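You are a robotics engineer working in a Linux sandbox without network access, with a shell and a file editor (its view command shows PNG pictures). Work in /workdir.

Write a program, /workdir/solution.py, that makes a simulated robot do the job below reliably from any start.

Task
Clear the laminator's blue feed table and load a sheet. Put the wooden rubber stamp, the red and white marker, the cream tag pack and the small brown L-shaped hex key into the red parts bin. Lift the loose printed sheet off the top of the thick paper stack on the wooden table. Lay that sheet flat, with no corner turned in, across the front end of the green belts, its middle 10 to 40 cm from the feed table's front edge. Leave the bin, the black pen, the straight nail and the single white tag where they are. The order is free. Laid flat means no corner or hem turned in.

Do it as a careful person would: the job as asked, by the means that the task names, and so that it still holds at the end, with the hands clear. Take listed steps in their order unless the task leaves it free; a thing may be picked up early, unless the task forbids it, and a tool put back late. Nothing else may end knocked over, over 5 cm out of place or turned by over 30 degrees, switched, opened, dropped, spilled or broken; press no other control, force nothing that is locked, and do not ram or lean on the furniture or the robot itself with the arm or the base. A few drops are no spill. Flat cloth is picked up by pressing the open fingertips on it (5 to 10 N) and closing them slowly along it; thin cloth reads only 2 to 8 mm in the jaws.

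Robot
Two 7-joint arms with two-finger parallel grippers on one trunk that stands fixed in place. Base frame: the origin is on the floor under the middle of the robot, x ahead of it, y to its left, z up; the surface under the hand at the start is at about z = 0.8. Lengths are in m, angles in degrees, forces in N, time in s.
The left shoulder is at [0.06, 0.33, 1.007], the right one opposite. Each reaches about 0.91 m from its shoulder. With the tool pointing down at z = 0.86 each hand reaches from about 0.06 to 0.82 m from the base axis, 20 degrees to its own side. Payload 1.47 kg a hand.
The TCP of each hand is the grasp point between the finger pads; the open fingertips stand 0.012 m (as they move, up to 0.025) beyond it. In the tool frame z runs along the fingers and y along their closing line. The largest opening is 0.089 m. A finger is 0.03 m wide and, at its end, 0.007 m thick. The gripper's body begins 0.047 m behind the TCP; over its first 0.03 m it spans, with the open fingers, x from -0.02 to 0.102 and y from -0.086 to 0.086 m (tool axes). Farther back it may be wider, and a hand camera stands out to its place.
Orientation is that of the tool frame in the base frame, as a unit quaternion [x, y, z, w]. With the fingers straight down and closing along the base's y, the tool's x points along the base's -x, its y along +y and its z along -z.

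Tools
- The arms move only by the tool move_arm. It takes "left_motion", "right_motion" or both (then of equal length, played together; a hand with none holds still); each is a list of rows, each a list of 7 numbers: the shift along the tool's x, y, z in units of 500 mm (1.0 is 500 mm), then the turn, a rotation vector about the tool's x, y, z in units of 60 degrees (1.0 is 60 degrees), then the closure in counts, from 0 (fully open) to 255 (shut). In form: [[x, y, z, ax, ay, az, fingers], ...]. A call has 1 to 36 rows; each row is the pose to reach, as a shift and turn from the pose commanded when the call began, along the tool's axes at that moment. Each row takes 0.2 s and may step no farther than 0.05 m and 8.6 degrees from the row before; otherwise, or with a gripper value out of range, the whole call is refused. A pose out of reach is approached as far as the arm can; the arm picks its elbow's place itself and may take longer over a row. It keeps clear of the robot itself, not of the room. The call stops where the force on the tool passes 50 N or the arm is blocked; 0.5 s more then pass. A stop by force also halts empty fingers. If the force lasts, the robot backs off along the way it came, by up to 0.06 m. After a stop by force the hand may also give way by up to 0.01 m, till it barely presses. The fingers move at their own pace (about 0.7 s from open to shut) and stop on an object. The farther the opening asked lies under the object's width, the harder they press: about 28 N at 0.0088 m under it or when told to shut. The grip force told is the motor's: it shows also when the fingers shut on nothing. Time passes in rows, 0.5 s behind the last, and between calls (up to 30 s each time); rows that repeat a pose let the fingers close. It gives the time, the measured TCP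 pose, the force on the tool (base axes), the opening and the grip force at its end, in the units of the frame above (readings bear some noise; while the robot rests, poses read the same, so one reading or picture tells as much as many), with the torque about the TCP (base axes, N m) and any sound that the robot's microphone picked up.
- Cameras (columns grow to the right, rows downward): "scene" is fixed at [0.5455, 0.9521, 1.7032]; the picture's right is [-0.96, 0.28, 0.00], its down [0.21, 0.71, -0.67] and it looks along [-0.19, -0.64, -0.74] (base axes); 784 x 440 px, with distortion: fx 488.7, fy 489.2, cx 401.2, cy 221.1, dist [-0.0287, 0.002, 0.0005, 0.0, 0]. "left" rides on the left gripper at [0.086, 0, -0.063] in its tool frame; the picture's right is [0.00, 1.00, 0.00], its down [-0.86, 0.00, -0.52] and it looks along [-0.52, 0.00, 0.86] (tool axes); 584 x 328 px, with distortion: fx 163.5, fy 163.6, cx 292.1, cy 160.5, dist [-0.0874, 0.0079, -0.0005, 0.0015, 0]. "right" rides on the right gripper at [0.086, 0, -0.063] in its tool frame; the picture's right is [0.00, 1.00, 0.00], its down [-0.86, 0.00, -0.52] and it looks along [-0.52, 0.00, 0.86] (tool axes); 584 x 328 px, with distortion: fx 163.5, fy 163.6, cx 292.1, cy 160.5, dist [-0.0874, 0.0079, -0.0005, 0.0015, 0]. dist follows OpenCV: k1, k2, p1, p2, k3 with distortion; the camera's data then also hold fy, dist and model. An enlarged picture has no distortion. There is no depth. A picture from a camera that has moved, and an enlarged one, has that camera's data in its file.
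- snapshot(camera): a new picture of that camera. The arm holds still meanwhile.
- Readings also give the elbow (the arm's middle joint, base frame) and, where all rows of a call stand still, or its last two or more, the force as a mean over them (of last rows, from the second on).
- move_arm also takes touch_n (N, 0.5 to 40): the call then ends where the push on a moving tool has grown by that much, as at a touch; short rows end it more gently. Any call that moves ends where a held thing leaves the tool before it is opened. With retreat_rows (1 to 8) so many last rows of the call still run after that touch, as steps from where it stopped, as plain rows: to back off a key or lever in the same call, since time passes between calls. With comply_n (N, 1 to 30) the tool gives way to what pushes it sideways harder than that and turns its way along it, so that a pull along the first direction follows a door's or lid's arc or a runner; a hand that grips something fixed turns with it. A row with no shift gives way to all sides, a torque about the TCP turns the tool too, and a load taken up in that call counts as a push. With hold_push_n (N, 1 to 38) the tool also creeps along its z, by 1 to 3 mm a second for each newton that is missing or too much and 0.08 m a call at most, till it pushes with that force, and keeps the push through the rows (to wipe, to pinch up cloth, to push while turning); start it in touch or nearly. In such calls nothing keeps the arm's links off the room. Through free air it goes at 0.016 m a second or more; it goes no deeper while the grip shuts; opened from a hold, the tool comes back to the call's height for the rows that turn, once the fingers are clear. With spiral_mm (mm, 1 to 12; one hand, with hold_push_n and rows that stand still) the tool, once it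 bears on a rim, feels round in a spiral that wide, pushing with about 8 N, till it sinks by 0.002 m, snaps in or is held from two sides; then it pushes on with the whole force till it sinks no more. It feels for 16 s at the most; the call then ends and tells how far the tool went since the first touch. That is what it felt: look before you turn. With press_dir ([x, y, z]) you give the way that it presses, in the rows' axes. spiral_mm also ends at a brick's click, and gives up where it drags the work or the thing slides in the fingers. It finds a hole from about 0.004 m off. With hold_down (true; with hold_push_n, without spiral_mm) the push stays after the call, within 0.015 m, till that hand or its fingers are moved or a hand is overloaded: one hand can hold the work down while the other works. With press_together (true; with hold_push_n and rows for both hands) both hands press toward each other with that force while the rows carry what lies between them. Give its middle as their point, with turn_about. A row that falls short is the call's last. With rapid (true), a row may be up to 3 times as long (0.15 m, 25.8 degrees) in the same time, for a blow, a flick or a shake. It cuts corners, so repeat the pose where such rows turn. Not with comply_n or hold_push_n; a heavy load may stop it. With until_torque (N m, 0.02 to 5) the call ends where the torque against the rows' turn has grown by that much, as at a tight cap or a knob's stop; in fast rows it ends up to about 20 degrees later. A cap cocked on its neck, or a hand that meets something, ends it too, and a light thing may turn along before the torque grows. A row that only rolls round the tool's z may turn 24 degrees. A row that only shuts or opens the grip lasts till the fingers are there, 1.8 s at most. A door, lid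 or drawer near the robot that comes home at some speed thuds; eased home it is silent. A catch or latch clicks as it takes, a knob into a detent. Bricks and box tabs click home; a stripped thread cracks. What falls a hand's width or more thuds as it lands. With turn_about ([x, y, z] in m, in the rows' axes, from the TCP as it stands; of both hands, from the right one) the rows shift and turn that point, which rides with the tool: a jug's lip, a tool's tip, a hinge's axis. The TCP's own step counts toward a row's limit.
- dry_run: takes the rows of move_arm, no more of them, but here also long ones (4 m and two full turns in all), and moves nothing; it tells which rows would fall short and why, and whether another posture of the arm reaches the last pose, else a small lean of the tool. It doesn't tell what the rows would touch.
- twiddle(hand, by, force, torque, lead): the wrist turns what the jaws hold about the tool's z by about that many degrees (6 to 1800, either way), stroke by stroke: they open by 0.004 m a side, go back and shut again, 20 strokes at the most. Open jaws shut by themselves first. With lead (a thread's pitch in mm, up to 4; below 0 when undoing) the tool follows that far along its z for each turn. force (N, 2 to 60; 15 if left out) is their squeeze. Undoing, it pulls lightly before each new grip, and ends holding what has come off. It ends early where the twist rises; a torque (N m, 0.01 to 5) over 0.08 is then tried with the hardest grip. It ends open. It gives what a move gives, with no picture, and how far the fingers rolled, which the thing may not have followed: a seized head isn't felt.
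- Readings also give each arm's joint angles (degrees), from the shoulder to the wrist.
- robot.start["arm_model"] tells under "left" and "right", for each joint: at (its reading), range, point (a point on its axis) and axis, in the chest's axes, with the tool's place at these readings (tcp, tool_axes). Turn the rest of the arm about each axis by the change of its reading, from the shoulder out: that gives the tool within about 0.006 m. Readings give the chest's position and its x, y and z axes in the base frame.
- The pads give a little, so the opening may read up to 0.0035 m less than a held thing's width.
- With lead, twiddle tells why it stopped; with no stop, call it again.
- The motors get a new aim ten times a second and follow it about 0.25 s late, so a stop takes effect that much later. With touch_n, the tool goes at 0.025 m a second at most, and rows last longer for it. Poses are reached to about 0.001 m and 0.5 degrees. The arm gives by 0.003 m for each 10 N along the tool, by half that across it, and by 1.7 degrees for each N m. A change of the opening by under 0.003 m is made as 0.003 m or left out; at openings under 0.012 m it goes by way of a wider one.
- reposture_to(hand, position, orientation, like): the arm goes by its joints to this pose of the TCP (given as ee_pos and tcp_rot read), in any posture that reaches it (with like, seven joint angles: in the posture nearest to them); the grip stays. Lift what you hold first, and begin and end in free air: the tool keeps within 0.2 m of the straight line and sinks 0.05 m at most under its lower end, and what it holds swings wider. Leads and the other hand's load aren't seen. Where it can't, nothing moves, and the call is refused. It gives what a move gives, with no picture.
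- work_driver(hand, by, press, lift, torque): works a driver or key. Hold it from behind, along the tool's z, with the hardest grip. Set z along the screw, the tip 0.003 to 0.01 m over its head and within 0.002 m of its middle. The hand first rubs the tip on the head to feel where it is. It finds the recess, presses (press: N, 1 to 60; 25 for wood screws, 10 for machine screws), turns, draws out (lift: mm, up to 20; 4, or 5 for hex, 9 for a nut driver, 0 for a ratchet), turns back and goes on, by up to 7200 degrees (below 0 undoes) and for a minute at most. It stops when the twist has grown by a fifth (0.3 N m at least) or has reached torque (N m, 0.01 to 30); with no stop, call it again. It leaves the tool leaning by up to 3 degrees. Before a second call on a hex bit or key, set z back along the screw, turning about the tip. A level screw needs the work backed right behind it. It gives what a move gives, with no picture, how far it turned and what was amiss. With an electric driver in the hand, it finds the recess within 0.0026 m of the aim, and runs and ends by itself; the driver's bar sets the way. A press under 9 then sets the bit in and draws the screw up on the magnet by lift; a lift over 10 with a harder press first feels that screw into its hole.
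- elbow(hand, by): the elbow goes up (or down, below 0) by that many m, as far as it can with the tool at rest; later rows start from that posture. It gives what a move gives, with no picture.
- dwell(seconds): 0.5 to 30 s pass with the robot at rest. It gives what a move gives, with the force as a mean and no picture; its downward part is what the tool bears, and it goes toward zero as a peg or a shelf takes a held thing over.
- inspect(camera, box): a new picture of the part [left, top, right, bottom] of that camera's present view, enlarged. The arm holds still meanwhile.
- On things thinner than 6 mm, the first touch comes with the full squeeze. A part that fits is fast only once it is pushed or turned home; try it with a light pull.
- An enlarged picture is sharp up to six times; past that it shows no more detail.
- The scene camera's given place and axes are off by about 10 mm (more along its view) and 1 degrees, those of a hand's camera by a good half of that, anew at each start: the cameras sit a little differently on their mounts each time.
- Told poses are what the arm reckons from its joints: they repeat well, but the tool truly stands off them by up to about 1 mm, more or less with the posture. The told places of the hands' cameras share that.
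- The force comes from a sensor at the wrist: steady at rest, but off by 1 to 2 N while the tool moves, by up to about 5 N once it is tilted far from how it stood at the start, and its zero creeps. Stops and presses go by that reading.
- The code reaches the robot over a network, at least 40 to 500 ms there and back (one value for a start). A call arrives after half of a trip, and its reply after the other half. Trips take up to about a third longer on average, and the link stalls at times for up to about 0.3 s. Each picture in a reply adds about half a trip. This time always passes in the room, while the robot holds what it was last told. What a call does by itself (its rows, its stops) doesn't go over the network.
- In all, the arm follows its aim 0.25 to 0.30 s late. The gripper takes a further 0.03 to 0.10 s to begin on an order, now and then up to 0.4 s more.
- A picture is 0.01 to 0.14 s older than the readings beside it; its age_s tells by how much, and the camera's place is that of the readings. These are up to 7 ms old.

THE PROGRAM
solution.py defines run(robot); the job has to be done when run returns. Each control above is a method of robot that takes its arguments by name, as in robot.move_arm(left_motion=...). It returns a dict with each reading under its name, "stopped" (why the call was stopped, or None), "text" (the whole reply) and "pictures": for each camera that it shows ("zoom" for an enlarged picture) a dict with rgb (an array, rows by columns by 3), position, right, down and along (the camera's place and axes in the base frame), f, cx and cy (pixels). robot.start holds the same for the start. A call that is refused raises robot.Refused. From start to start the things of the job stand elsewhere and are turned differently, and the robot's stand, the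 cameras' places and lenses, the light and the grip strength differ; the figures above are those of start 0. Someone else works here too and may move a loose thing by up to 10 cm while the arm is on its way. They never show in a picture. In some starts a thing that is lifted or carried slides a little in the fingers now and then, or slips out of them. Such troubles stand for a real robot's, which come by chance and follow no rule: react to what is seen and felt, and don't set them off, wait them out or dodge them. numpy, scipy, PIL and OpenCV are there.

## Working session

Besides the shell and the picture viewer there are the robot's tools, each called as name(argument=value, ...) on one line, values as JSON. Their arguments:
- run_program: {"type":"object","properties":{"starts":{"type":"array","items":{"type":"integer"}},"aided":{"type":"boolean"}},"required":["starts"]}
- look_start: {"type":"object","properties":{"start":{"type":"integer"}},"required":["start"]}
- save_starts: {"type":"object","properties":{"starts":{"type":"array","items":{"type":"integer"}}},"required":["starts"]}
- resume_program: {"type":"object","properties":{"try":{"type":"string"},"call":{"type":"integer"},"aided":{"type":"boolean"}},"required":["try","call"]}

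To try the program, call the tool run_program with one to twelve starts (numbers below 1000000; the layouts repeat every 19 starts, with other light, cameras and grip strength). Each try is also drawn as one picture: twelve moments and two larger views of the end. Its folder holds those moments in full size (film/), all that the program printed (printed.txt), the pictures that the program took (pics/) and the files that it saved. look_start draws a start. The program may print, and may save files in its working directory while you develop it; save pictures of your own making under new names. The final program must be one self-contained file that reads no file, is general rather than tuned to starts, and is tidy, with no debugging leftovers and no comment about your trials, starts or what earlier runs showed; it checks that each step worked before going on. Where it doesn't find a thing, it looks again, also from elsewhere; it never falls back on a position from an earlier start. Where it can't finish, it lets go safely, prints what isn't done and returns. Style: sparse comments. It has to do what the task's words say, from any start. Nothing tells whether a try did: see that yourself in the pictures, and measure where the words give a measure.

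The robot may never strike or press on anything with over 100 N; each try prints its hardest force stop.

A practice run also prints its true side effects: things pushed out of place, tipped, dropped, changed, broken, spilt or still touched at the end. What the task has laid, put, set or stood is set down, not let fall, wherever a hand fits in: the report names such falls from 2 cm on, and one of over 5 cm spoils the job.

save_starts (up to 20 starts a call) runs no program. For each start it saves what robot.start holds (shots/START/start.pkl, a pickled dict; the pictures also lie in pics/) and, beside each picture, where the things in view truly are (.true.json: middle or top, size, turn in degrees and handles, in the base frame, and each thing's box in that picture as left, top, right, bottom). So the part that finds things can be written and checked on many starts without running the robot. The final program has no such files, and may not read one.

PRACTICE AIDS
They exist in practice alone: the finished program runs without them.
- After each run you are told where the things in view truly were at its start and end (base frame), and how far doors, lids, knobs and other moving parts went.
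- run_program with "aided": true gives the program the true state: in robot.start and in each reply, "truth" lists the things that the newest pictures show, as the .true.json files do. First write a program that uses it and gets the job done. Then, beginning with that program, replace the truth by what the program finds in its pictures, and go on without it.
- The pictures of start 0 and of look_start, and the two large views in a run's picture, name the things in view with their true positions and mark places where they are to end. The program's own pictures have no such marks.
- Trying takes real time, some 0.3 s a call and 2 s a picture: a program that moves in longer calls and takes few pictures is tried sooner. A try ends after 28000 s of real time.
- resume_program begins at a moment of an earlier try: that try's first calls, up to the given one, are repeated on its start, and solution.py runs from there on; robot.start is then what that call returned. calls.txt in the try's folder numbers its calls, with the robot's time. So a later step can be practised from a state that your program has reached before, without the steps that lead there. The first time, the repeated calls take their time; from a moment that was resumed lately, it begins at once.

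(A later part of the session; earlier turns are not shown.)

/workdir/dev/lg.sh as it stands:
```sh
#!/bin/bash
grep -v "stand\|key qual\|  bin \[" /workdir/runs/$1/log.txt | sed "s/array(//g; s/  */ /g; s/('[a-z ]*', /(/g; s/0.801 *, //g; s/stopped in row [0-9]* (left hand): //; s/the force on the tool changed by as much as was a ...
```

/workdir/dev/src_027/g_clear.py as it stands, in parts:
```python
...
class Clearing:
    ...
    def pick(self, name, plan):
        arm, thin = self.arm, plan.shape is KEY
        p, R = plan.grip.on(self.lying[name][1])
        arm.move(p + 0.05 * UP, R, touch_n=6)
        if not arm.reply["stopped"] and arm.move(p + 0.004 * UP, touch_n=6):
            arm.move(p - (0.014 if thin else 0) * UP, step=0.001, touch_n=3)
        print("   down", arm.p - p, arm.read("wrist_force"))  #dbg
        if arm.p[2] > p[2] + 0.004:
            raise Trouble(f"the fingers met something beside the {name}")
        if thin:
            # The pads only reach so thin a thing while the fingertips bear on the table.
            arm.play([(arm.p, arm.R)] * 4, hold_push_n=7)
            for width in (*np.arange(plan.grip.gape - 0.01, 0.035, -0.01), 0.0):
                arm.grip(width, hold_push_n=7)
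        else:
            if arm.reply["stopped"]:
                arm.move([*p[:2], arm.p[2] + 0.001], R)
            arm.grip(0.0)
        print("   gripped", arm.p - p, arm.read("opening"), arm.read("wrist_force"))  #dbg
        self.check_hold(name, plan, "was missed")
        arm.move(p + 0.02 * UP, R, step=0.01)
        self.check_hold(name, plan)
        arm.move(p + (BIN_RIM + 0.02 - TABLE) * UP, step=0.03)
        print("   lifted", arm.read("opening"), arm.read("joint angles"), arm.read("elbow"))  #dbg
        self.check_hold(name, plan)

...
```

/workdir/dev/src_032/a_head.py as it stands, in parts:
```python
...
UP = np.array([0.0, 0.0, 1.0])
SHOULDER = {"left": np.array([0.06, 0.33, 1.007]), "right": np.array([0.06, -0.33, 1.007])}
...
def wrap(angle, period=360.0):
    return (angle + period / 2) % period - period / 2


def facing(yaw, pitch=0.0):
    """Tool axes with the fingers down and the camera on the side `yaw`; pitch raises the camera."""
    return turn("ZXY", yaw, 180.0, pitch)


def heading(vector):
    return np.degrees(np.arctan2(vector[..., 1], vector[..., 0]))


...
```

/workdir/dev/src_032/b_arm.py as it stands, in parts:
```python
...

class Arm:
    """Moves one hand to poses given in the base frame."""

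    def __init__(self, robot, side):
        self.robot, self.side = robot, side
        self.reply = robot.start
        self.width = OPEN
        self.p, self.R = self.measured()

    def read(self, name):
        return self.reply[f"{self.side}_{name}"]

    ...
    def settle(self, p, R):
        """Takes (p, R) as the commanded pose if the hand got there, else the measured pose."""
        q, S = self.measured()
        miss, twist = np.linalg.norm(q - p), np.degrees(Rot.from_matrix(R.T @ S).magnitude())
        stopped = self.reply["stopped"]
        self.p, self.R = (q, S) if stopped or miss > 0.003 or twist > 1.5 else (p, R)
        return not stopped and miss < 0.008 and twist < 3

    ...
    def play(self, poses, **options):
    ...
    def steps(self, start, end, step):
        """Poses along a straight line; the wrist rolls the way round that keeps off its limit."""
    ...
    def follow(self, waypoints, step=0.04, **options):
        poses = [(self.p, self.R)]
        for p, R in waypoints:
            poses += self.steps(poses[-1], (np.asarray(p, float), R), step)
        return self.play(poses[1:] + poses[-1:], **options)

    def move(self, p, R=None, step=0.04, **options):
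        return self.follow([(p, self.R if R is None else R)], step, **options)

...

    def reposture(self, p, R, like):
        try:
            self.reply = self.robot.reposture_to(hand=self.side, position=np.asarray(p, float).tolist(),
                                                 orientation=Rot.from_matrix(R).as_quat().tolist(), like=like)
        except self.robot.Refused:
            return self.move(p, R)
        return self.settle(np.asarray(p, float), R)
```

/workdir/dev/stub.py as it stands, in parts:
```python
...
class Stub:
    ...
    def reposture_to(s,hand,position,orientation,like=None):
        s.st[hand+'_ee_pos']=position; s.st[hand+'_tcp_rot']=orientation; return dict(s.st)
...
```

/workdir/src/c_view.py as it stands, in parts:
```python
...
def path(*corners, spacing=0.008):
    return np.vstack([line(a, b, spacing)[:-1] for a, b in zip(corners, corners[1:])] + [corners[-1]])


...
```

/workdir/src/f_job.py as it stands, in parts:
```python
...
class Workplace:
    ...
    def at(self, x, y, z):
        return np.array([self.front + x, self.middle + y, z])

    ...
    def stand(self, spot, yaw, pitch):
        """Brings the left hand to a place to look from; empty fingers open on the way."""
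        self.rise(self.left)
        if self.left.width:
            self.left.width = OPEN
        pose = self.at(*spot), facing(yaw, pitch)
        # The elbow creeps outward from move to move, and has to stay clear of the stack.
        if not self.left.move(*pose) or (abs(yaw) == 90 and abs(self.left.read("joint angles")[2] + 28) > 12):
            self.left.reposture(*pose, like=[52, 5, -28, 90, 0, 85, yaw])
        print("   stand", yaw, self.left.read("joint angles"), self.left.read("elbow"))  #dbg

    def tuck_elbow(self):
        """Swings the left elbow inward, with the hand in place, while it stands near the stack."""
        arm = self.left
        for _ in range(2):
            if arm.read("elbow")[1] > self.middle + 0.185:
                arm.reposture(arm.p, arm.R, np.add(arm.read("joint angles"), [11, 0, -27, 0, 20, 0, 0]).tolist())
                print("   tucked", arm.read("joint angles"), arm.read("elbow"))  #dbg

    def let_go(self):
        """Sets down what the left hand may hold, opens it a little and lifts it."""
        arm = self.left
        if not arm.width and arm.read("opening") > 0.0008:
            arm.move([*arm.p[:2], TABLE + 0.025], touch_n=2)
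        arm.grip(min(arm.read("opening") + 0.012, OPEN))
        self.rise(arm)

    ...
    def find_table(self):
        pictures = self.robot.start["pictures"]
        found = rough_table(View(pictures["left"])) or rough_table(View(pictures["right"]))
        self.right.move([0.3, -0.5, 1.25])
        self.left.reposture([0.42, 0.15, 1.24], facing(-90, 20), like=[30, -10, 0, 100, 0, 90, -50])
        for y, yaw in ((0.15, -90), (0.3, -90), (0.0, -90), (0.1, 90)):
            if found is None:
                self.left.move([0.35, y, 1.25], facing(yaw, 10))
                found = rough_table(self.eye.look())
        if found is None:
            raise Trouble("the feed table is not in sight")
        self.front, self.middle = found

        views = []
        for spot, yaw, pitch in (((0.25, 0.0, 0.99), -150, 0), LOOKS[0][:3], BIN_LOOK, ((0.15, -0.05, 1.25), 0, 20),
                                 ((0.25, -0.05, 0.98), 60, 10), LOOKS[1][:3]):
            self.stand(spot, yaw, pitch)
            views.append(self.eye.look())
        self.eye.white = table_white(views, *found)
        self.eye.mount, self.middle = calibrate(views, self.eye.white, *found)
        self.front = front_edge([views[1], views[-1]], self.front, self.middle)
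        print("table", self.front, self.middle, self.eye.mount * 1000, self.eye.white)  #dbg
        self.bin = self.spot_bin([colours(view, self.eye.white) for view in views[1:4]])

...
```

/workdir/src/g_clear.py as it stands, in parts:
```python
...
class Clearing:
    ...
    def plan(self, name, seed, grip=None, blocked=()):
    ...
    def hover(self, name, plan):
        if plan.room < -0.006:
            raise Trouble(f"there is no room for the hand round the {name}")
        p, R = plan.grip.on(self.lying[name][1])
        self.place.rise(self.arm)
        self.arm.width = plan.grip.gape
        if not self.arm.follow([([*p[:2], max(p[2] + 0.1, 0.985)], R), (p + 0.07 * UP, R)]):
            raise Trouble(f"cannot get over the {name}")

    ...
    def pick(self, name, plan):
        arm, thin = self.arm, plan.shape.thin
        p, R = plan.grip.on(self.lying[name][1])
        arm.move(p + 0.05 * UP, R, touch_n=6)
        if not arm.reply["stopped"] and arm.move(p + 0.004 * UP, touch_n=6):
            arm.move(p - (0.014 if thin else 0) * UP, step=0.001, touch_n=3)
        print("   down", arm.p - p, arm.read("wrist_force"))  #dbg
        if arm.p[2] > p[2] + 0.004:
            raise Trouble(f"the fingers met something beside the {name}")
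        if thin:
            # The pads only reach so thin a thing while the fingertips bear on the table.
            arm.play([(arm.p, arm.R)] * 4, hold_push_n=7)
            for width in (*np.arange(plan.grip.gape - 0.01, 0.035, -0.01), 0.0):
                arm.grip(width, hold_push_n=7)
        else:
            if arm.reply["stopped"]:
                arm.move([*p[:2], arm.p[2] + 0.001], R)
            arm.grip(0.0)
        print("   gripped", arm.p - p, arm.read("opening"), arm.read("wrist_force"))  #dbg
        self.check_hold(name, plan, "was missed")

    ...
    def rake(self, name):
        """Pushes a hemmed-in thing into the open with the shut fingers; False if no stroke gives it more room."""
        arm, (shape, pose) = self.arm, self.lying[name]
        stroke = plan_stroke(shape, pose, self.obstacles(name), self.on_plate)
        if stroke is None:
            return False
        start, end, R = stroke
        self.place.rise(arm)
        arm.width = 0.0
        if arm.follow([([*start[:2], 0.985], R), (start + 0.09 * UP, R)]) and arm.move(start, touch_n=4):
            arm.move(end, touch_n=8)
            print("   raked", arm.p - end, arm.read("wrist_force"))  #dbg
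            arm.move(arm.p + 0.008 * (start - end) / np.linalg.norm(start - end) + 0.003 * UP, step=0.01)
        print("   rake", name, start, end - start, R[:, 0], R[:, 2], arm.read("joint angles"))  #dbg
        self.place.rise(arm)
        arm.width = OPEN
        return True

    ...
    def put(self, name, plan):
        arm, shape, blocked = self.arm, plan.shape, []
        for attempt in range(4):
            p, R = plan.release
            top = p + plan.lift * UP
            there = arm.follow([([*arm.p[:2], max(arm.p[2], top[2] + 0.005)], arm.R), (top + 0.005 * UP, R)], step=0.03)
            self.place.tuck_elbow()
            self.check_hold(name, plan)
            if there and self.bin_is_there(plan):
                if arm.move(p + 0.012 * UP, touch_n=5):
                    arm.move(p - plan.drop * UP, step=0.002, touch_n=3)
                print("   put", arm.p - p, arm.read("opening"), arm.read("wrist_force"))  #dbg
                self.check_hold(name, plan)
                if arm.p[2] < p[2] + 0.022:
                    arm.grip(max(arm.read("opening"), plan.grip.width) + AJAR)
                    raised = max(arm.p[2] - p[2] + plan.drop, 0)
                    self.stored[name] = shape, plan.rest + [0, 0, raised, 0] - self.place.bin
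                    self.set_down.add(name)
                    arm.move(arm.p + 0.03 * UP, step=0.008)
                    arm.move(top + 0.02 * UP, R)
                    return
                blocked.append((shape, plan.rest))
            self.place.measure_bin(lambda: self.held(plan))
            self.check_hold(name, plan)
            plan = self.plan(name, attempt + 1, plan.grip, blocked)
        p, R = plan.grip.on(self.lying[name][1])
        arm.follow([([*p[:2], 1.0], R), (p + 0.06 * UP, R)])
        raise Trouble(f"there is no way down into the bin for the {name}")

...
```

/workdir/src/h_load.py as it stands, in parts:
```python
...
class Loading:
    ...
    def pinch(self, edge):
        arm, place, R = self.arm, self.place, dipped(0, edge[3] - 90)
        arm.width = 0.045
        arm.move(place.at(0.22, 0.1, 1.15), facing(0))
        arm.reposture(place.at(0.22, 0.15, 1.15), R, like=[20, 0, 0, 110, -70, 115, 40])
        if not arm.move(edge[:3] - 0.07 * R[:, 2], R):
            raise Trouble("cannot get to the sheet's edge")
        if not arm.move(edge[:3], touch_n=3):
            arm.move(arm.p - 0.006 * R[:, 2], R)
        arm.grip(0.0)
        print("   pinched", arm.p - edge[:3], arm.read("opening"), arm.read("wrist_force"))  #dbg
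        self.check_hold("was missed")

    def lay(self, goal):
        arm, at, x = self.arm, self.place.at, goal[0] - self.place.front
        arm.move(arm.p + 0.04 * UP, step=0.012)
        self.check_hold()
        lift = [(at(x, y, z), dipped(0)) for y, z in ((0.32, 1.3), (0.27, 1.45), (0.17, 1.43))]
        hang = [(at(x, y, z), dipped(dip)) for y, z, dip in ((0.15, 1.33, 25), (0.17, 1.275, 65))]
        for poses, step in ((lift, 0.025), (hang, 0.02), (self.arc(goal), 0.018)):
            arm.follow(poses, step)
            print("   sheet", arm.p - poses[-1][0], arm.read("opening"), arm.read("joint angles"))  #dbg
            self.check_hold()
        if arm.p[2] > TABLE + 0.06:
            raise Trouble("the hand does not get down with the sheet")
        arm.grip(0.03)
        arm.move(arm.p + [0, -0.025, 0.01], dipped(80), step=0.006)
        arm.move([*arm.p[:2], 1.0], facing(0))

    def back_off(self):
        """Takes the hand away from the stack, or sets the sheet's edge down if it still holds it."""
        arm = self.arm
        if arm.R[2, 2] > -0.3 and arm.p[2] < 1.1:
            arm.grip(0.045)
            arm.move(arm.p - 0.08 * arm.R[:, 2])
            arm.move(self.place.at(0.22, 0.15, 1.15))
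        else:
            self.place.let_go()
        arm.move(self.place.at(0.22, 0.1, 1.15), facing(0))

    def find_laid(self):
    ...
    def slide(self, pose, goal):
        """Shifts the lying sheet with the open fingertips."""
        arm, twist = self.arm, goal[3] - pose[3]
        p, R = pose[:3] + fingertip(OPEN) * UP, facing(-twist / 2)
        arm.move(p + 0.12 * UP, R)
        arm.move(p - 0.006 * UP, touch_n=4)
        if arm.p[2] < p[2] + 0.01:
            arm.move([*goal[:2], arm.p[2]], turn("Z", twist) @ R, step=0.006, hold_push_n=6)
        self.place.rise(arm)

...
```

```bash
cd /workdir && for s in 25 127; do echo == $s; sed -n '1,/SHEET before/p' runs/034_start$s/log.txt | grep -v "key qual\|  bin \[" | sed "s/array(//g; s/  */ /g; s/('[a-z ]*', /(/g; s/0.801 *, //g; s/stopped in row [0-9]* (left hand): //; s/the force on the tool changed by as much as was asked; the c*/touch/" | cut -c1-170 | tail -n +8 ; done
```

```text
== 25
PHASE (np.float64(0.19), 3) 1 1.0
 stand 90 [30.1, -7.5, -6.3, 100.7, -19.2, 94.7, 113.8] [0.0751, 0.328, 1.304]
 stand -90 [35.8, -10.3, -13.8, 106.3, 16.3, 76.4, -70.7] [0.0651, 0.341, 1.304]
survey {'stamp': ([ 0.5293, 0.1203, 86.7724])), 'tag pack': ([ 0.3242, 0.2197, -90.8506])), 'marker': ([ 0.4382, 0.0308, -0.4276])), 'hex key': ([ 0.4225, 0.1587, -122.12
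 key grips [(1, 22, 25, -180, 22, 6), (0, 3, 1, -180, 22, 6), (0, 57, -5, 90, 22, 6), (0, 3, 22, 90, 22, 6)] (1, 22, 25, -180, 22, 6) -6 -122
plan hex key [-212. 0. 0. 20. 30. -180. 21. -0. 0.] [ 6. 11. 16. 54. 54.] -180 0.038
close hex key [ 0.5303 -2.6522 0. 0.1032] 
 stop left touch [0.4446, 0.1718, 0.826] [0.0, 0.3, 0.5] 0.0383
 down [ 0.0003 -0.0004 -0.0015] [0.0, 0.3, 0.5]
 gripped [ 0.0003 -0.0004 -0.0015] 0.0216 [-0.7, 1.7, 6.5]
 lifted 0.0216 [13.6, -10.2, 8.1, 127.2, 1.7, 63.2, 79.1] [0.0571, 0.3231, 1.305]
 over bin 0.541095890410959 [6.7, 35.5, 9.6, 70.4, -12.4, 54.9, 19.2] [0.2699, 0.2971, 1.2151]
 put [ 0. 0. -0.0001] 0.0216 [0.1, 0.1, -0.4]
 stand -10 [5.8, -4.2, 11.8, 120.6, -8.2, 29.1, 13.9] [0.0881, 0.316, 1.303]
 in bin hex key [0.7526 0.18 0.805 2.1683] [ 0.7482 0.1902 0.805 -179.9019]
 stand -90 [34.6, -10.3, -12.8, 106.4, 16.6, 76.5, -71.0] [0.065, 0.3411, 1.3041]
 stand 90 [32.8, -7.4, -8.8, 100.6, -19.2, 95.0, 113.8] [0.0761, 0.3291, 1.304]
survey {'stamp': ([ 0.5299, 0.1198, -92.3035])), 'tag pack': ([ 0.3228, 0.2204, -91.0178])), 'marker': ([ 0.4385, 0.0309, -0.4276]))}
plan marker [ 25. 6. -1. 5. 12. -62. 0. 2. 1.] [35. 9. 18. 19. 54.] 0 0.035
close marker [-0.3408 -1.0505 0. 0. ] 
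 down [0. 0. 0.] [0.1, 0.3, -0.1]
 gripped [0. 0. 0.] 0.0167 [0.4, 0.0, 0.4]
 lifted 0.0167 [51.6, -1.7, -11.2, 118.7, -5.0, 58.3, 42.4] [0.0949, 0.3031, 1.301]
 over bin 0.8608247422680413 [18.3, 45.3, -12.9, 51.1, 13.0, 79.6, -54.6] [0.2961, 0.265, 1.1769]
 stop left touch [0.732, 0.1727, 0.8371] [0.4, 0.2, 1.2] 0.0167
 put [ 0.0001 -0.0005 0.0028] 0.0167 [0.4, 0.2, 1.2]
 stand -10 [31.2, -4.0, -13.4, 120.3, -11.0, 29.2, 15.5] [0.0919, 0.325, 1.3031]
 in bin marker [ 0.7357 0.1693 0.805 -62.7121] [ 0.7333 0.1709 0.8084 -62.0131]
 stand -90 [47.9, -10.9, -24.7, 106.3, 14.3, 76.1, -69.3] [0.0708, 0.3511, 1.3039]
 stand 90 [31.7, -7.3, -7.7, 100.5, -19.3, 95.0, 113.7] [0.076, 0.3289, 1.3041]
survey {'stamp': ([ 0.5301, 0.1208, -92.3035])), 'tag pack': ([ 0.3223, 0.2204, -87.9039]))}
plan tag pack [ 2. 9. 27. 0. -46. -1. -6. 3. 10.] [46. 12. 17. 18. 5.] 0 0.057
close tag pack [-3.2242 0.328 -0. -2.4911] 
 down [0. 0. 0.] [-0.3, 0.2, 0.4]
 gripped [0. 0. 0.] 0.0392 [0.1, 0.1, 0.5]
 lifted 0.0392 [78.3, -58.5, -43.0, 147.7, -30.7, 76.5, -34.4] [0.049, 0.5621, 1.1929]
 over bin 0.46981627296587924 [174.9, -58.0, -115.1, 48.3, -61.6, 84.3, 36.6] [0.323, 0.3061, 1.1429]
 stop left touch[0.7501, 0.1111, 0.8597] [0.0, 0.3, 0.0] 0.0392
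 put [ 0.0005 0.0002 -0.0005] 0.0392 [0.0, 0.3, 0.0]
 stand -10 [123.2, -67.2, -67.0, 113.3, -87.5, 79.5, 54.2] [0.2438, 0.5229, 1.1399]
 in bin tag pack [ 0.7264 0.1102 0.8147 176.1847] [ 0.7293 0.1134 0.8147 -1.3843]
 stop left the arm was blocked (forearm on something outside); the comm [0.5893, 0.1507, 1.0771] [-0.3, 0.0, -0.7] 0.0887
 stand -90 [35.4, -10.3, -13.6, 106.5, 16.6, 76.4, -71.1] [0.0649, 0.3412, 1.304]
 stand 90 [37.8, -7.6, -13.3, 100.6, -19.9, 95.0, 114.4] [0.077, 0.332, 1.3039]
survey {'stamp': ([ 0.5304, 0.1199, -92.3035]))}
plan stamp [ 0. 7. 0. -14. -11. -4. -1. 0. 17.] [46. 20. 18. 28. 4.] 0 0.049
close stamp [ -1.2123 1.6842 0. 181.8483] 
 down [0. 0. 0.] [-0.1, 0.1, 0.4]
 gripped [0. 0. 0.] 0.0311 [0.0, -0.2, 0.7]
 lifted 0.0311 [54.0, 5.7, -34.9, 103.0, 10.9, 70.4, -76.2] [0.127, 0.289, 1.294]
 over bin 0.7527114967462039 [39.7, 43.3, -44.7, 56.8, 28.3, 80.8, 0.5] [0.2589, 0.2129, 1.1948]
 stop left touch [0.7115, 0.1477, 0.897] [0.0, 0.0, 0.1] 0.0311
 put [ 0.0004 -0.0001 -0.0003] 0.0311 [0.0, 0.0, 0.1]
 stand -10 [78.1, -7.5, -58.7, 119.6, -21.5, 31.1, 22.9] [0.102, 0.3501, 1.3011]
 in bin stamp [ 0.711 0.1488 0.8218 179.1734] [ 0.7143 0.1482 0.8218 -3.5369]
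 stand -90 [35.4, -10.2, -13.6, 106.3, 16.5, 76.6, -71.0] [0.066, 0.341, 1.3042]
 stand 90 [33.5, -7.3, -9.3, 100.5, -19.6, 95.1, 114.0] [0.0769, 0.3291, 1.304]
survey {}
SHEET before {'name': 'printed sheet', 'centre': [0.387, 0.814, 1.043], 'corners': [[0.547, 0.59, 1.043], [0.533, 1.047, 1.043], [0.228, 1.038, 1.043], [0.242, 0.581, 1.0
== 127
PHASE (np.float64(0.24), 1) 2 0.6
 stand 90 [65.0, 14.8, -41.4, 78.0, -8.7, 98.9, 112.8] [0.1392, 0.2429, 1.28]
 stand -90 [51.2, 8.4, -25.1, 86.6, 21.9, 77.3, -66.8] [0.134, 0.274, 1.2901]
survey {'stamp': ([ 0.5234, 0.215 , -29.5448])), 'tag pack': ([ 0.4935, 0.1247, -165.5089])), 'marker': ([ 0.5545, -0.0878, -27.4206])), 'hex key': ([ 0.3618, 0.0747, 155
 key grips [(1, 22, 25, -180, 19, 6), (0, 3, 1, -180, 19, 6), (0, 57, -3, -90, 19, 6), (0, 3, -21, -90, 19, 6)] (1, 22, 25, -180, 19, 6) 10 155
plan hex key [130. 0. 0. 19. 21. 180. 24. 14. 2.] [29. 6. 17. 10. 54.] -180 0.038
close hex key [ 0.1334 -0.7681 0. -1.0014] 
 stop left touch [0.3802, 0.0542, 0.8254] [-0.1, -0.3, -0.1] 0.0384
 down [-0.0001 -0.0003 -0.0021] [-0.1, -0.3, -0.1]
 gripped [-0.0001 -0.0003 -0.0021] 0.0216 [-1.5, 1.4, 8.2]
 lifted 0.0216 [51.8, -9.2, -10.5, 126.2, -2.0, 62.8, 16.5] [0.07, 0.3332, 1.3041]
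 over bin 0.7590361445783133 [24.3, 52.0, -17.0, 45.9, 23.8, 57.6, 5.5] [0.3052, 0.2362, 1.1479]
 put [ 0. 0. -0.0015] 0.0216 [-0.1, 0.1, -0.3]
 stand -10 [53.3, 14.0, -30.5, 100.9, -3.2, 33.2, 18.0] [0.1499, 0.2542, 1.2801]
 in bin hex key [ 0.801 0.0714 0.805 169.1152] [ 0.7976 0.0804 0.805 180.029 ]
 stand -90 [50.7, 8.5, -24.6, 86.4, 21.7, 77.5, -66.4] [0.1339, 0.2743, 1.2901]
 stand 90 [49.1, 12.5, -21.4, 77.7, -13.4, 99.9, 116.5] [0.1469, 0.2579, 1.2822]
survey {'stamp': ([ 0.5232, 0.2158, -29.5448])), 'tag pack': ([ 0.4932, 0.125 , -165.3417])), 'marker': ([ 0.5552, -0.0876, -27.4206]))}
plan marker [ 37. 26. 1. 24. -19. -78. -1. 13. 4.] [31. 5. 17. 9. 54.] 0 0.035
close marker [-0.7577 -0.6883 0. 0. ] 
 down [0. 0. 0.] [-0.4, -0.1, -0.1]
 gripped [0. 0. 0.] 0.0168 [-0.5, 0.0, 0.0]
 lifted 0.0168 [45.3, 15.8, -3.9, 104.4, -8.6, 35.1, 20.3] [0.1539, 0.2398, 1.2749]
 tucked [19.9, 53.9, -8.2, 43.0, 27.1, 61.4, -73.1] [0.314, 0.2461, 1.1382]
 over bin 0.5955882352941176 [19.9, 53.9, -8.2, 43.0, 27.1, 61.4, -73.1] [0.314, 0.2461, 1.1382]
 put [ 0. 0. -0.0041] 0.0168 [-0.4, 0.4, 2.7]
 stand -10 [59.8, 15.1, -37.9, 100.5, 0.4, 33.4, 15.7] [0.1459, 0.245, 1.2789]
 in bin marker [ 0.8019 0.0396 0.805 -77.9686] [ 0.8026 0.041 0.805 -78.2034]
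 stand -90 [48.3, 8.2, -22.0, 86.8, 21.6, 76.9, -66.5] [0.135, 0.2759, 1.2901]
 stand 90 [49.8, 12.7, -22.4, 77.6, -13.1, 99.8, 116.4] [0.1469, 0.2581, 1.2821]
survey {'stamp': ([ 0.5221, 0.2172, -28.6206])), 'tag pack': ([ 0.4929, 0.124 , -165.5089]))}
plan tag pack [196. 29. -27. 7. 11. 132. 0. -1. 17.] [18. 5. 11. 13. 4.] 180 0.057
close tag pack [-0.0843 -0.6953 -0. 0.6228] 
 down [0. 0. 0.] [-0.2, 0.1, -0.1]
 gripped [0. 0. 0.] 0.038 [-0.6, -0.2, -0.2]
 lifted 0.038 [47.4, -8.3, -16.5, 130.5, -35.3, 41.8, 69.3] [0.076, 0.335, 1.304]
 tucked [26.3, 54.1, -22.8, 44.8, 37.9, 60.7, -43.6] [0.3069, 0.2299, 1.1401]
 over bin 0.7149220489977728 [26.3, 54.1, -22.8, 44.8, 37.9, 60.7, -43.6] [0.3069, 0.2299, 1.1401]
 stop left touch [0.7997, 0.0546, 0.8611] [-0.3, -0.1, 0.4] 0.038
 put [ 0.0004 -0.0003 0.0025] 0.038 [-0.3, -0.1, 0.4]
 stand -10 [69.8, 17.5, -49.4, 100.9, 7.9, 33.4, 10.8] [0.1388, 0.2301, 1.276]
 in bin tag pack [ 0.7806 0.0676 0.8248 132.7119] [ 0.7855 0.0709 0.8248 132.4468]
 stand -90 [57.6, 8.2, -32.2, 87.5, 23.1, 77.0, -67.6] [0.1299, 0.272, 1.2909]
 stand 90 [54.5, 12.3, -27.8, 78.8, -12.2, 99.0, 115.8] [0.143, 0.2561, 1.2832]
survey {'stamp': ([ 0.523 , 0.2172, 150.4552]))}
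plan stamp [ 62. 25. 0. -15. -48. -63. -0. 0. 13.] [16. 7. 21. 10. 10.] 62 0.049
close stamp [ -0.5403 3.1458 0. -179.0759] 
 down [0. 0. 0.] [-0.2, 0.0, -0.3]
 gripped [0. 0. 0.] 0.0312 [-0.5, -0.1, -0.6]
 lifted 0.0312 [128.6, -50.9, -90.3, 86.0, -27.5, 101.2, -109.6] [0.2431, 0.4749, 1.192]
 short [0.758 0.0121 1.0257] [0.7477, 0.0228, 1.0255] [175.6, -65.2, -94.3, 52.7, -84.0, 82.4, 41.6]
 tucked [175.3, -66.5, -91.4, 52.9, -86.8, 83.8, 41.6] [0.3329, 0.2999, 1.1232]
 tucked [175.3, -66.5, -91.4, 52.9, -86.7, 83.8, 41.6] [0.3329, 0.2999, 1.1232]
 stand -10 [144.8, -59.3, -80.6, 94.7, -87.0, 75.1, 56.0] [0.2921, 0.4302, 1.164]
plan stamp [ 62. 2. 0. -14. -53. -66. -2. -1. 10.] [16. 7. 16. 12. 12.] 62 0.049
 stop left the arm was blocked; the commanded pose is now the measured [0.6679, 0.0627, 1.0603] [-0.1, 0.1, -0.7] 0.0312
 tucked [145.0, -44.4, -93.9, 93.8, -71.7, 61.3, 53.2] [0.26, 0.406, 1.2141]
 tucked [148.5, -31.0, -107.8, 95.5, -56.4, 49.6, 48.2] [0.2261, 0.3741, 1.2499]
 stand -10 [147.1, -30.4, -106.9, 96.7, -56.2, 49.1, 48.4] [0.223, 0.3752, 1.2522]
plan stamp [-187. -1. 0. -15. -53. -66. -2. -1. 9.] [16. 7. 16. 12. 12.] 62 0.049
 short [0.7589 0.0103 1.0268] [0.7455, 0.0175, 1.0311] [175.5, -62.4, -98.6, 53.8, -79.8, 79.6, 45.7]
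 tucked [175.3, -64.0, -95.4, 53.9, -82.9, 81.1, 45.9] [0.3291, 0.3, 1.1312]
 tucked [175.2, -64.0, -95.4, 53.8, -82.9, 81.1, 45.9] [0.3291, 0.3, 1.1312]
 stand -10 [144.6, -56.5, -82.9, 94.3, -84.1, 72.6, 55.7] [0.2859, 0.4271, 1.174]
plan stamp [173. 0. 0. -14. -52. -66. -2. -1. 9.] [16. 7. 17. 12. 12.] 62 0.049
 short [0.7596 0.0109 1.0269] [0.7477, 0.018, 1.0309] [175.2, -65.5, -92.9, 53.6, -85.7, 82.1, 46.1]
 tucked [175.3, -63.7, -96.3, 53.6, -82.2, 80.4, 46.0] [0.3291, 0.3001, 1.1309]
 tucked [175.3, -63.8, -96.3, 53.6, -82.2, 80.4, 46.0] [0.3291, 0.3001, 1.1309]
 stand -10 [144.2, -54.7, -84.3, 94.5, -82.4, 70.7, 55.5] [0.282, 0.4262, 1.1811]
plan stamp [ -8. 1. 0. -14. -54. -66. -2. -1. 10.] [16. 7. 16. 12. 12.] 62 0.049
 stop left the arm was blocked; the commanded pose is now the measured [0.6418, 0.0874, 1.0571] [-0.2, 0.0, -0.6] 0.0312
Trying again: there is no way down into the bin for the stamp.
 stop left the arm was blocked (forearm on something outside); the comm [0.6393, 0.0832, 1.0418] [-0.3, 0.2, -0.8] 0.0312
 stand -10 [144.0, -53.1, -85.8, 94.4, -80.4, 68.9, 54.9] [0.279, 0.424, 1.186]
 in bin stamp [ 0.7605 0.097 0.805 -139.7042] [0.7792 0.06 0.805 0.2428]
 stop left the arm was blocked; the commanded pose is now the measured [0.5845, 0.0348, 1.0935] [-0.1, 0.2, -0.4] 0.0888
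 stand -90 [51.5, 8.8, -25.8, 86.3, 22.5, 77.7, -67.1] [0.1351, 0.273, 1.2889]
 stand 90 [45.7, 12.2, -17.3, 77.7, -14.2, 99.9, 117.3] [0.1491, 0.2611, 1.2829]
survey {'stamp': ([ 0.6753, -0.0136, -74.113 ]))}
plan stamp on its end [ 26. 8. 0. 7. -64. -30. -17. 2. 29.] [-45. 1. 6. 4. 14.] 0 0.049
plan stamp on its end [ 17. 8. 0. 7. -61. -22. -17. 1. 28.] [-43. 1. 3. 4. 10.] 0 0.042
 raked [0. 0. 0.] [-0.4, 0.0, 1.9]
 rake stamp [ 0.6895 -0.0809 0.842 ] [-0.0531 0.198 0. ] [0.809 0. 0.5878] [ 0.5878 -0. -0.809 ] [41.9, 25.9, -24.0, 119.1, -43.1, 4.7, 65.0]
 stand 90 [51.0, 12.8, -23.8, 77.7, -12.8, 99.7, 116.1] [0.147, 0.257, 1.2819]
 stand -90 [55.4, 9.0, -30.1, 86.4, 23.1, 77.7, -67.6] [0.1331, 0.2699, 1.289]
survey {'stamp': ([ 0.6412, 0.1379, -62.5428])), 'marker': ([ 0.6554, 0.1503, 135.4206]))}
plan marker [ 7. -2. 2. 1. -50. -28. -26. -5. 16.] [-15. 0. 6. 7. 11.] 0 0.035
plan marker [257. 18. -21. 15. -62. 130. 31. 12. 2.] [-16. 3. 4. 22. 9.] 180 0.028
plan stamp on its end [ 150. 5. 0. -26. -55. -183. 10. 10. 32.] [-13. 1. 20. 6. 9.] 180 0.049
plan stamp on its end [-181. 4. 0. -25. -54. -183. 10. 10. 32.] [-10. 2. 20. 4. 8.] -180 0.042
 stop left touch [0.5978, 0.1166, 0.8463] [-0.6, 0.8, -0.2] 0.0
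 raked [0.0029 0.0027 0.0046] [-0.6, 0.8, -0.2]
 rake stamp [0.6574 0.2221 0.8417] [-0.0625 -0.1083 0. ] [-0.646 -0.646 0.4067] [-0.2876 -0.2876 -0.9135] [32.0, 40.9, -26.3, 82.3, 36.9, 78.5, -139.1]
 stand -90 [54.8, 8.6, -29.1, 86.8, 22.5, 77.2, -67.1] [0.1321, 0.272, 1.29]
 stand 90 [54.0, 13.1, -27.6, 77.6, -12.0, 99.8, 115.4] [0.145, 0.254, 1.2821]
survey {'stamp': ([ 0.6019, 0.0939, -29.7296]))}
plan stamp on its side [-34. 10. 0. 5. -67. -5. -15. -5. 32.] [12. 2. 5. 5. 6.] 0 0.049
close stamp [ 0.2884 -1.507 0. 1.4324] 
 down [0. 0. 0.] [-0.2, 0.1, -0.6]
 gripped [0. 0. 0.] 0.0312 [-0.4, 0.4, -0.3]
 lifted 0.0312 [39.3, 16.0, -18.1, 99.0, 6.9, 55.8, -9.3] [0.1699, 0.2611, 1.275]
 over bin 0.8318318318318318 [33.5, 55.6, -20.6, 39.2, 15.3, 61.9, 15.9] [0.2949, 0.1968, 1.132]
 stop left touch[0.7754, -0.0027, 0.8707] [-0.3, 0.3, 0.4] 0.0312
 put [ 0.0004 0.0004 -0.0118] 0.0312 [-0.3, 0.3, 0.4]
 stand -10 [51.2, 13.6, -28.3, 100.8, -4.0, 33.3, 18.4] [0.1509, 0.2569, 1.2808]
 in bin stamp [ 0.7602 -0.0031 0.8254 173.8394] [ 0.7835 -0.0061 0.8254 -4.8903]
 stand -90 [51.4, 8.2, -25.5, 87.0, 22.2, 76.9, -67.0] [0.133, 0.275, 1.2901]
 stand 90 [45.3, 12.5, -17.0, 77.4, -14.1, 100.3, 116.9] [0.1501, 0.261, 1.2822]
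survey {}
SHEET before {'name': 'printed sheet', 'centre': [0.446, 0.69, 1.043], 'corners': [[0.621, 0.478, 1.043], [0.575, 0.933, 1.043], [0.272, 0.902, 1.043], [0.317, 0.448, 1.0
```

View /workdir/runs/034_start25/film.png

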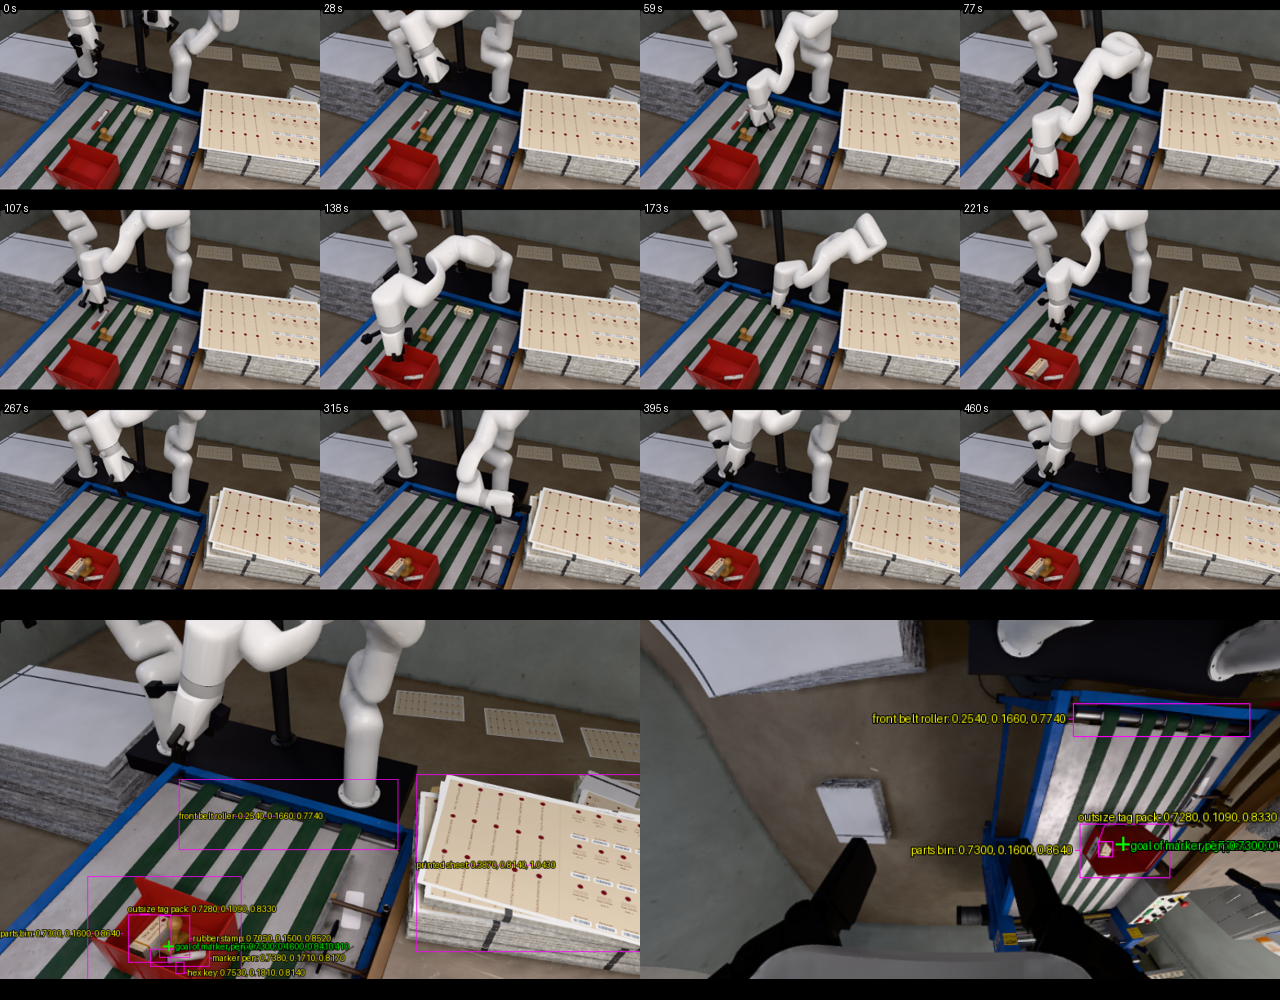

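```bash
cd /workdir && python3 - <<'EOF'
def sub(p, pairs):
    s=open(p).read()
    for old,new in pairs:
        assert s.count(old)==1, (p, old, s.count(old))
        s=s.replace(old,new)
    open(p,'w').write(s)
sub('src/b_arm.py', [
('''class Arm:
''','''ELBOW = -10.0       # third joint's angle that keeps the elbow up and a little inward, clear of the paper stack


class Arm:
'''),
('''    def reposture(self, p, R, like):
        try:
            self.reply = self.robot.reposture_to(hand=self.side, position=np.asarray(p, float).tolist(),
                                                 orientation=Rot.from_matrix(R).as_quat().tolist(), like=like)
        except self.robot.Refused:
            return self.move(p, R)
        return self.settle(np.asarray(p, float), R)
''','''    def posture(self, p, R):
        """Joint angles that reach a pose with the elbow up."""
        model, now = self.robot.start["arm_model"][self.side], np.array(self.read("joint angles"))
        chest = np.array(self.robot.start["chest position"])

        def misfit(angles):
            tcp, axes = np.array(model["tcp"]), np.transpose(model["tool_axes"])
            spins = Rot.from_rotvec((angles - model["at"])[:, None] * model["axis"], degrees=True).as_matrix()
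            for spin, point in zip(spins[::-1], model["point"][::-1]):
                tcp, axes = point + spin @ (tcp - point), spin @ axes
            return np.r_[1000 * (chest + tcp - p), 300 * (axes - R).ravel(), angles[2] - ELBOW, 0.2 * (angles - now)[4]]

        outward = heading(p - SHOULDER[self.side])
        guess = [-outward, 0, ELBOW, 100, 0, 60, wrap(heading(R[:, 0]) - outward)]
        return least_squares(misfit, guess).x.tolist()

    def reposture(self, p, R, like=None):
        p = np.asarray(p, float)
        try:
            self.reply = self.robot.reposture_to(hand=self.side, position=p.tolist(), like=like or self.posture(p, R),
                                                 orientation=Rot.from_matrix(R).as_quat().tolist())
        except self.robot.Refused:
            print("   refused", p, self.read("joint angles"))  #dbg
            return self.move(p, R)
        return self.settle(p, R)

    def travel(self, p, R, step=0.04):
        """Moves through free air in stages. The elbow drifts as the wrist rolls, so it is set right after each."""
        poses = self.steps((self.p, self.R), (np.asarray(p, float), R), step)
        for stage in np.array_split(range(len(poses)), (len(poses) + 7) // 8):
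            if not self.play([poses[k] for k in (*stage, stage[-1])]):
                return False
            print("   stage", self.read("joint angles"), self.read("elbow"))  #dbg
            if abs(self.read("joint angles")[2] - ELBOW) > 14 and not self.reposture(self.p, self.R):
                return False
        return True
'''),
])
s=open('src/f_job.py').read()
a=s.index('    def tuck_elbow'); b=s.index('    def let_go')
open('src/f_job.py','w').write(s[:a]+s[b:])
sub('src/f_job.py', [
('''        # The elbow creeps outward from move to move, and has to stay clear of the stack.
        if not self.left.move(*pose) or (abs(yaw) == 90 and abs(self.left.read("joint angles")[2] + 28) > 12):
            self.left.reposture(*pose, like=[52, 5, -28, 90, 0, 85, yaw])
''','''        if not self.left.travel(*pose):
            self.left.reposture(*pose)
'''),
('''facing(-90, 20), like=[30, -10, 0, 100, 0, 90, -50])''','''facing(-90, 20))'''),
('''self.left.move([0.35, y, 1.25], facing(yaw, 10))''','''self.left.travel([0.35, y, 1.25], facing(yaw, 10))'''),
])
sub('src/g_clear.py', [
('''        if not self.arm.follow([([*p[:2], max(p[2] + 0.1, 0.985)], R), (p + 0.07 * UP, R)]):
''','''        if not (self.arm.travel([*p[:2], max(p[2] + 0.1, 0.985)], R) and self.arm.move(p + 0.07 * UP)):
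'''),
('''        if arm.follow([([*start[:2], 0.985], R), (start + 0.09 * UP, R)]) and arm.move(start, touch_n=4):
''','''        if arm.travel([*start[:2], 0.985], R) and arm.move(start + 0.09 * UP) and arm.move(start, touch_n=4):
'''),
('''            top = p + plan.lift * UP
            there = arm.follow([([*arm.p[:2], max(arm.p[2], top[2] + 0.005)], arm.R), (top + 0.005 * UP, R)], step=0.03)
            self.place.tuck_elbow()
''','''            top = p + (plan.lift + 0.01) * UP
            there = arm.move([*arm.p[:2], max(arm.p[2], top[2])], step=0.03) and arm.travel(top, R, step=0.03)
'''),
('''arm.move(top + 0.02 * UP, R)''','''arm.move(top + 0.01 * UP, R)'''),
('''        arm.follow([([*p[:2], 1.0], R), (p + 0.06 * UP, R)])
''','''        if arm.travel([*p[:2], 1.0], R):
            arm.move(p + 0.06 * UP)
'''),
])
sub('src/h_load.py', [
('''        arm.move(place.at(0.22, 0.1, 1.15), facing(0))
        arm.reposture''','''        arm.travel(place.at(0.22, 0.1, 1.15), facing(0))
        arm.reposture'''),
('''        arm.move(self.place.at(0.22, 0.1, 1.15), facing(0))
''','''        arm.travel(self.place.at(0.22, 0.1, 1.15), facing(0))
'''),
('''        arm.move(p + 0.12 * UP, R)
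''','''        arm.travel(p + 0.12 * UP, R)
'''),
])
EOF
./build.sh; cat > dev/t29.py <<'EOF'
import sys; sys.path[:0]=['/workdir','/workdir/dev']
import re,glob,time,numpy as np, kin, solution as so
from scipy.spatial.transform import Rotation as Rot
np.set_printoptions(precision=1,suppress=True,linewidth=200)
class Rb: start=kin.S
arm=so.Arm(Rb,'left')
print(np.linalg.norm(kin.S['arm_model']['left']['axis'],axis=1)-1, kin.S['chest position'], kin.S['chest axes'])
rows=[]
for f in sorted(glob.glob('/workdir/runs/0[23]*_*/log.txt')):
    for l in open(f):
        m=re.search(r'\[([-\d., ]+)\]( \[[-\d., ]+\])?$',l.strip())
        if m and l.split()[0] in('over','lifted','stand','rake'):
            q=np.array(eval(m[1]))
            if len(q)==7: rows.append((l.split()[0],q))
rng=np.random.default_rng(0); res=[]; t=time.time()
for kind,q in rows:
    if kind=='stand' and rng.random()>0.1: continue
    P,A=kin.fk('left',q); arm.reply={'left_joint angles':q.tolist()}
    q2=np.array(arm.posture(P,A)); P2,A2,pts=kin.fk('left',q2,True); Pm,Am=kin.fk('left',(q+q2)/2)
    res.append((kind,q,q2,np.linalg.norm(P2-P)*1000,(Pm-P)*1000,pts[3]))
print(len(res),(time.time()-t)/len(res))
print('max err',max(r[3] for r in res)); Q=np.array([r[2] for r in res]); print(Q.min(0),Q.max(0))
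for r in sorted(res,key=lambda r:-r[3])[:4]: print(r[:5])
print('deviation, J3 within 40 of aim')
for r in sorted([r for r in res if abs(r[1][2]+10)<40],key=lambda r:-np.linalg.norm(r[4]))[:10]: print(r[:5])
print('elbows'); E=np.array([r[5] for r in res]); print((1000*E[np.argsort(-E[:,1]-E[:,0])[:8]]))
EOF
python3 dev/t29.py
```

```text
[ 0. -0.  0. -0. -0.  0.  0.] [-0.0001, 0.0001, 1.0071] [[1.0, 0.0, 0.0], [0.0, 1.0, 0.0], [0.0, 0.0, 1.0]]Traceback (most recent call last):
  File "/workdir/dev/t29.py", line 13, in <module>
    q=np.array(eval(m[1]))
               ~~~~^^^^^^
  File "<string>", line 1
    0.0885  0.3304 -0.9397
            ^^^^^^
SyntaxError: invalid syntax
```

```bash
cd /workdir && sed -i "s/q=np.array(eval(m\[1\]))/q=np.array(m[1].replace(',',' ').split(),float)/" dev/t29.py && python3 dev/t29.py
```

```text
[ 0. -0.  0. -0. -0.  0.  0.] [-0.0001, 0.0001, 1.0071] [[1.0, 0.0, 0.0], [0.0, 1.0, 0.0], [0.0, 0.0, 1.0]]
893 0.003540275879162557
max err 0.33657402365496225
[ -31.7  -51.7  -11.2   20.7  -34.3   15.3 -152.9] [ 70.7  61.6  -7.6 165.8  35.4 108.8 147.9]
('stand', array([144.2, -54.7, -84.3,  94.5, -82.4,  70.7,  55.5]), array([ 33.7,  12.5,  -8.9, 100.2, -12.3,  34.3,  23.6]), np.float64(0.33657402365496225), array([-89.7,  37.5, 251.5]))
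('stand', array([-69.9, -26.6,  73.6, 120.2,  44.6,  37.7, -28.9]), array([ 21.5,  -6.3,  -9.6, 123. ,  -3.4,  28.1,   4.1]), np.float64(0.2953946202696268), array([-15.7,   6.1,  71.5]))
('stand', array([-64.7, -21.6,  70.8, 121.4,  36.6,  34.1, -23.7]), array([ 21.6,  -6.5,  -9.6, 123.3,  -4.2,  28. ,   4.7]), np.float64(0.2521567153632945), array([-10.1,   3.7,  53.3]))
('stand', array([ 46.8, -43.6, -41.9,  85.1, -30.5,  95. ,  -6.2]), array([-31.7, -19.3, -11. ,  86.3,  16.3,  89.7, -39.6]), np.float64(0.19302140508138105), array([-34.3, -33.3,  31.9]))
deviation, J3 within 40 of aim
('stand', array([ 46.8, -43.6, -41.9,  85.1, -30.5,  95. ,  -6.2]), array([-31.7, -19.3, -11. ,  86.3,  16.3,  89.7, -39.6]), np.float64(0.19302140508138105), array([-34.3, -33.3,  31.9]))
('stand', array([  5.6, -48.3,  28.4, 133.7,   9.3,  68.3,  27.4]), array([ 63.9, -40.4,  -8.8, 132.4, -27.5,  74.6,  60.4]), np.float64(0.07574424759559571), array([-14.2,   8.5,  16.1]))
('lifted', array([ 47.2, -56.5, -44.7, 148.2, -38.7,  68.1,  10.1]), array([  3.5, -38.9, -11.2, 150.8,  -2.7,  55.4, -20.3]), np.float64(0.11701517514407031), array([-8.3, -0.5, 17.8]))
('over', array([ 43.8,  50.8, -49. ,  55.3,  32. ,  70.1,   5.8]), array([ 25.9,  42.9, -11. ,  56.5,   0.1,  65.7,  18.4]), np.float64(0.07314874200931874), array([ -1.1,   8.3, -16.3]))
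('lifted', array([ 78.3, -58.5, -43. , 147.7, -30.7,  76.5, -34.4]), array([ 34.5, -40.9, -11. , 149.6,   0.9,  67. , -64.7]), np.float64(0.07271004588033303), array([-5.9,  5.3, 16.2]))
('over', array([  4.1,  55.7,  29.7,  44.9,  -7.7,  59.1, -64.3]), array([ 19.9,  53.6,  -8.7,  43.8,  28.3,  61.8, -76.3]), np.float64(0.07625789005396444), array([ -3.5,   0.3, -16.4]))
('over', array([  4. ,  55. ,  29.5,  44.4, -10.3,  60.6, -30.2]), array([ 19.7,  52.9,  -8.7,  43.6,  25.2,  62.5, -42.1]), np.float64(0.061402862206972476), array([ -3.4,  -0.1, -15.8]))
('over', array([  5.1,  56.2,  28.7,  43.1,  -7.6,  59.5, -62.7]), array([ 19.9,  54.4,  -8.7,  42. ,  27.7,  62. , -74.1]), np.float64(0.07707346205057444), array([ -3.1,   0.4, -15.1]))
('over', array([  4.6,  54.6,  26.5,  46.8,  -1.9,  56.2, -66.3]), array([ 19.8,  53.1,  -8.8,  45.4,  31.3,  59.7, -77.6]), np.float64(0.0839491586086552), array([ -2.6,   1. , -14.4]))
('over', array([ 43.7,  47. , -47.7,  52.1,  30.7,  81.5,  13.8]), array([ 26.9,  40.1, -10.8,  53.3,   3. ,  77.4,  24.5]), np.float64(0.06054181735367432), array([ -0.3,   6.2, -13.1]))
elbows
[[ 283.4  300.9 1201.5]
 [ 293.8  289.9 1186.8]
 [ 292.9  289.3 1187.8]
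 [ 312.8  269.3 1151.8]
 [ 292.9  288.  1187.6]
 [ 288.9  290.9 1193.2]
 [ 311.4  267.8 1153.7]
 [ 291.9  285.9 1188.3]]
```

```bash
cd /workdir && python3 - <<'EOF'
p='src/g_clear.py'; s=open(p).read()
s=s.replace('''print("   put", arm.p - p, arm.read("opening"), arm.read("wrist_force"))''','''print("   put", arm.p - p, arm.read("opening"), arm.read("wrist_force"), arm.read("joint angles"), arm.read("elbow"))''')
s=s.replace('''print("   gripped", arm.p - p, arm.read("opening"), arm.read("wrist_force"))''','''print("   gripped", arm.p - p, arm.read("opening"), arm.read("wrist_force"), arm.read("joint angles"), arm.read("elbow"))''')
open(p,'w').write(s)
p='src/b_arm.py'; s=open(p).read()
s=s.replace('''            return self.move(p, R)
        return self.settle(p, R)''','''            return self.move(p, R)
        print("   rep", self.reply["stopped"], self.read("joint angles"), self.read("elbow"))  #dbg
        return self.settle(p, R)''')
open(p,'w').write(s)
p='src/h_load.py'; s=open(p).read()
s=s.replace('''arm.read("opening"), arm.read("joint angles"))  #dbg''','''arm.read("opening"), arm.read("joint angles"), arm.read("elbow"))  #dbg''')
open(p,'w').write(s)
EOF
sed -i 's/grep -v "stand\\|/grep -v "stage\\|  rep \\|stand\\|/' dev/lg.sh; sed -i 's/|short|/|short|blocked|refused|/' dev/sm.sh
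cat > dev/t27.py <<'EOF'
import re,glob,sys,numpy as np
for f in sorted(glob.glob(f'/workdir/runs/{sys.argv[1]}_*/log.txt')):
    L=open(f).read().split('\n'); t=[l for l in L if l.startswith('table')][0].split(); front,mid=float(t[1]),float(t[2])
    edge=np.linspace([front+0.10,mid+0.342,1.048],[front+0.4,mid+0.403,1.048],30)
    edge=np.vstack([edge,np.linspace(edge[0],[front+0.01,mid+0.79,1.048],30)])
    best=[];J3=[];J1=[]
    for l in L:
        m=re.search(r'\[([-\d., ]+)\] \[([-\d., ]+)\]$',l)
        if m and m[1].count(',')==6:
            q=eval(m[1]); e=np.array(eval(m[2]))
            best.append((np.linalg.norm(edge-e,axis=1).min(),l.split()[0],e.round(2).tolist(),q[2])); J3.append(q[2]); J1.append(q[0])
    b=min(best,key=lambda b:b[0]); ed=[l for l in L if l.startswith('edge')]
    print(f.split('/')[-2],int(f.split('start')[1].split('/')[0])%19,round(b[0],3),b[1:],'J3',min(J3),max(J3),'J1',min(J1),max(J1),'reps',sum(l.startswith('   rep') for l in L),'stages',sum(l.startswith('   stage') for l in L),ed[0][5:] if ed else '')
EOF
./build.sh
```

```text
(no output)
```

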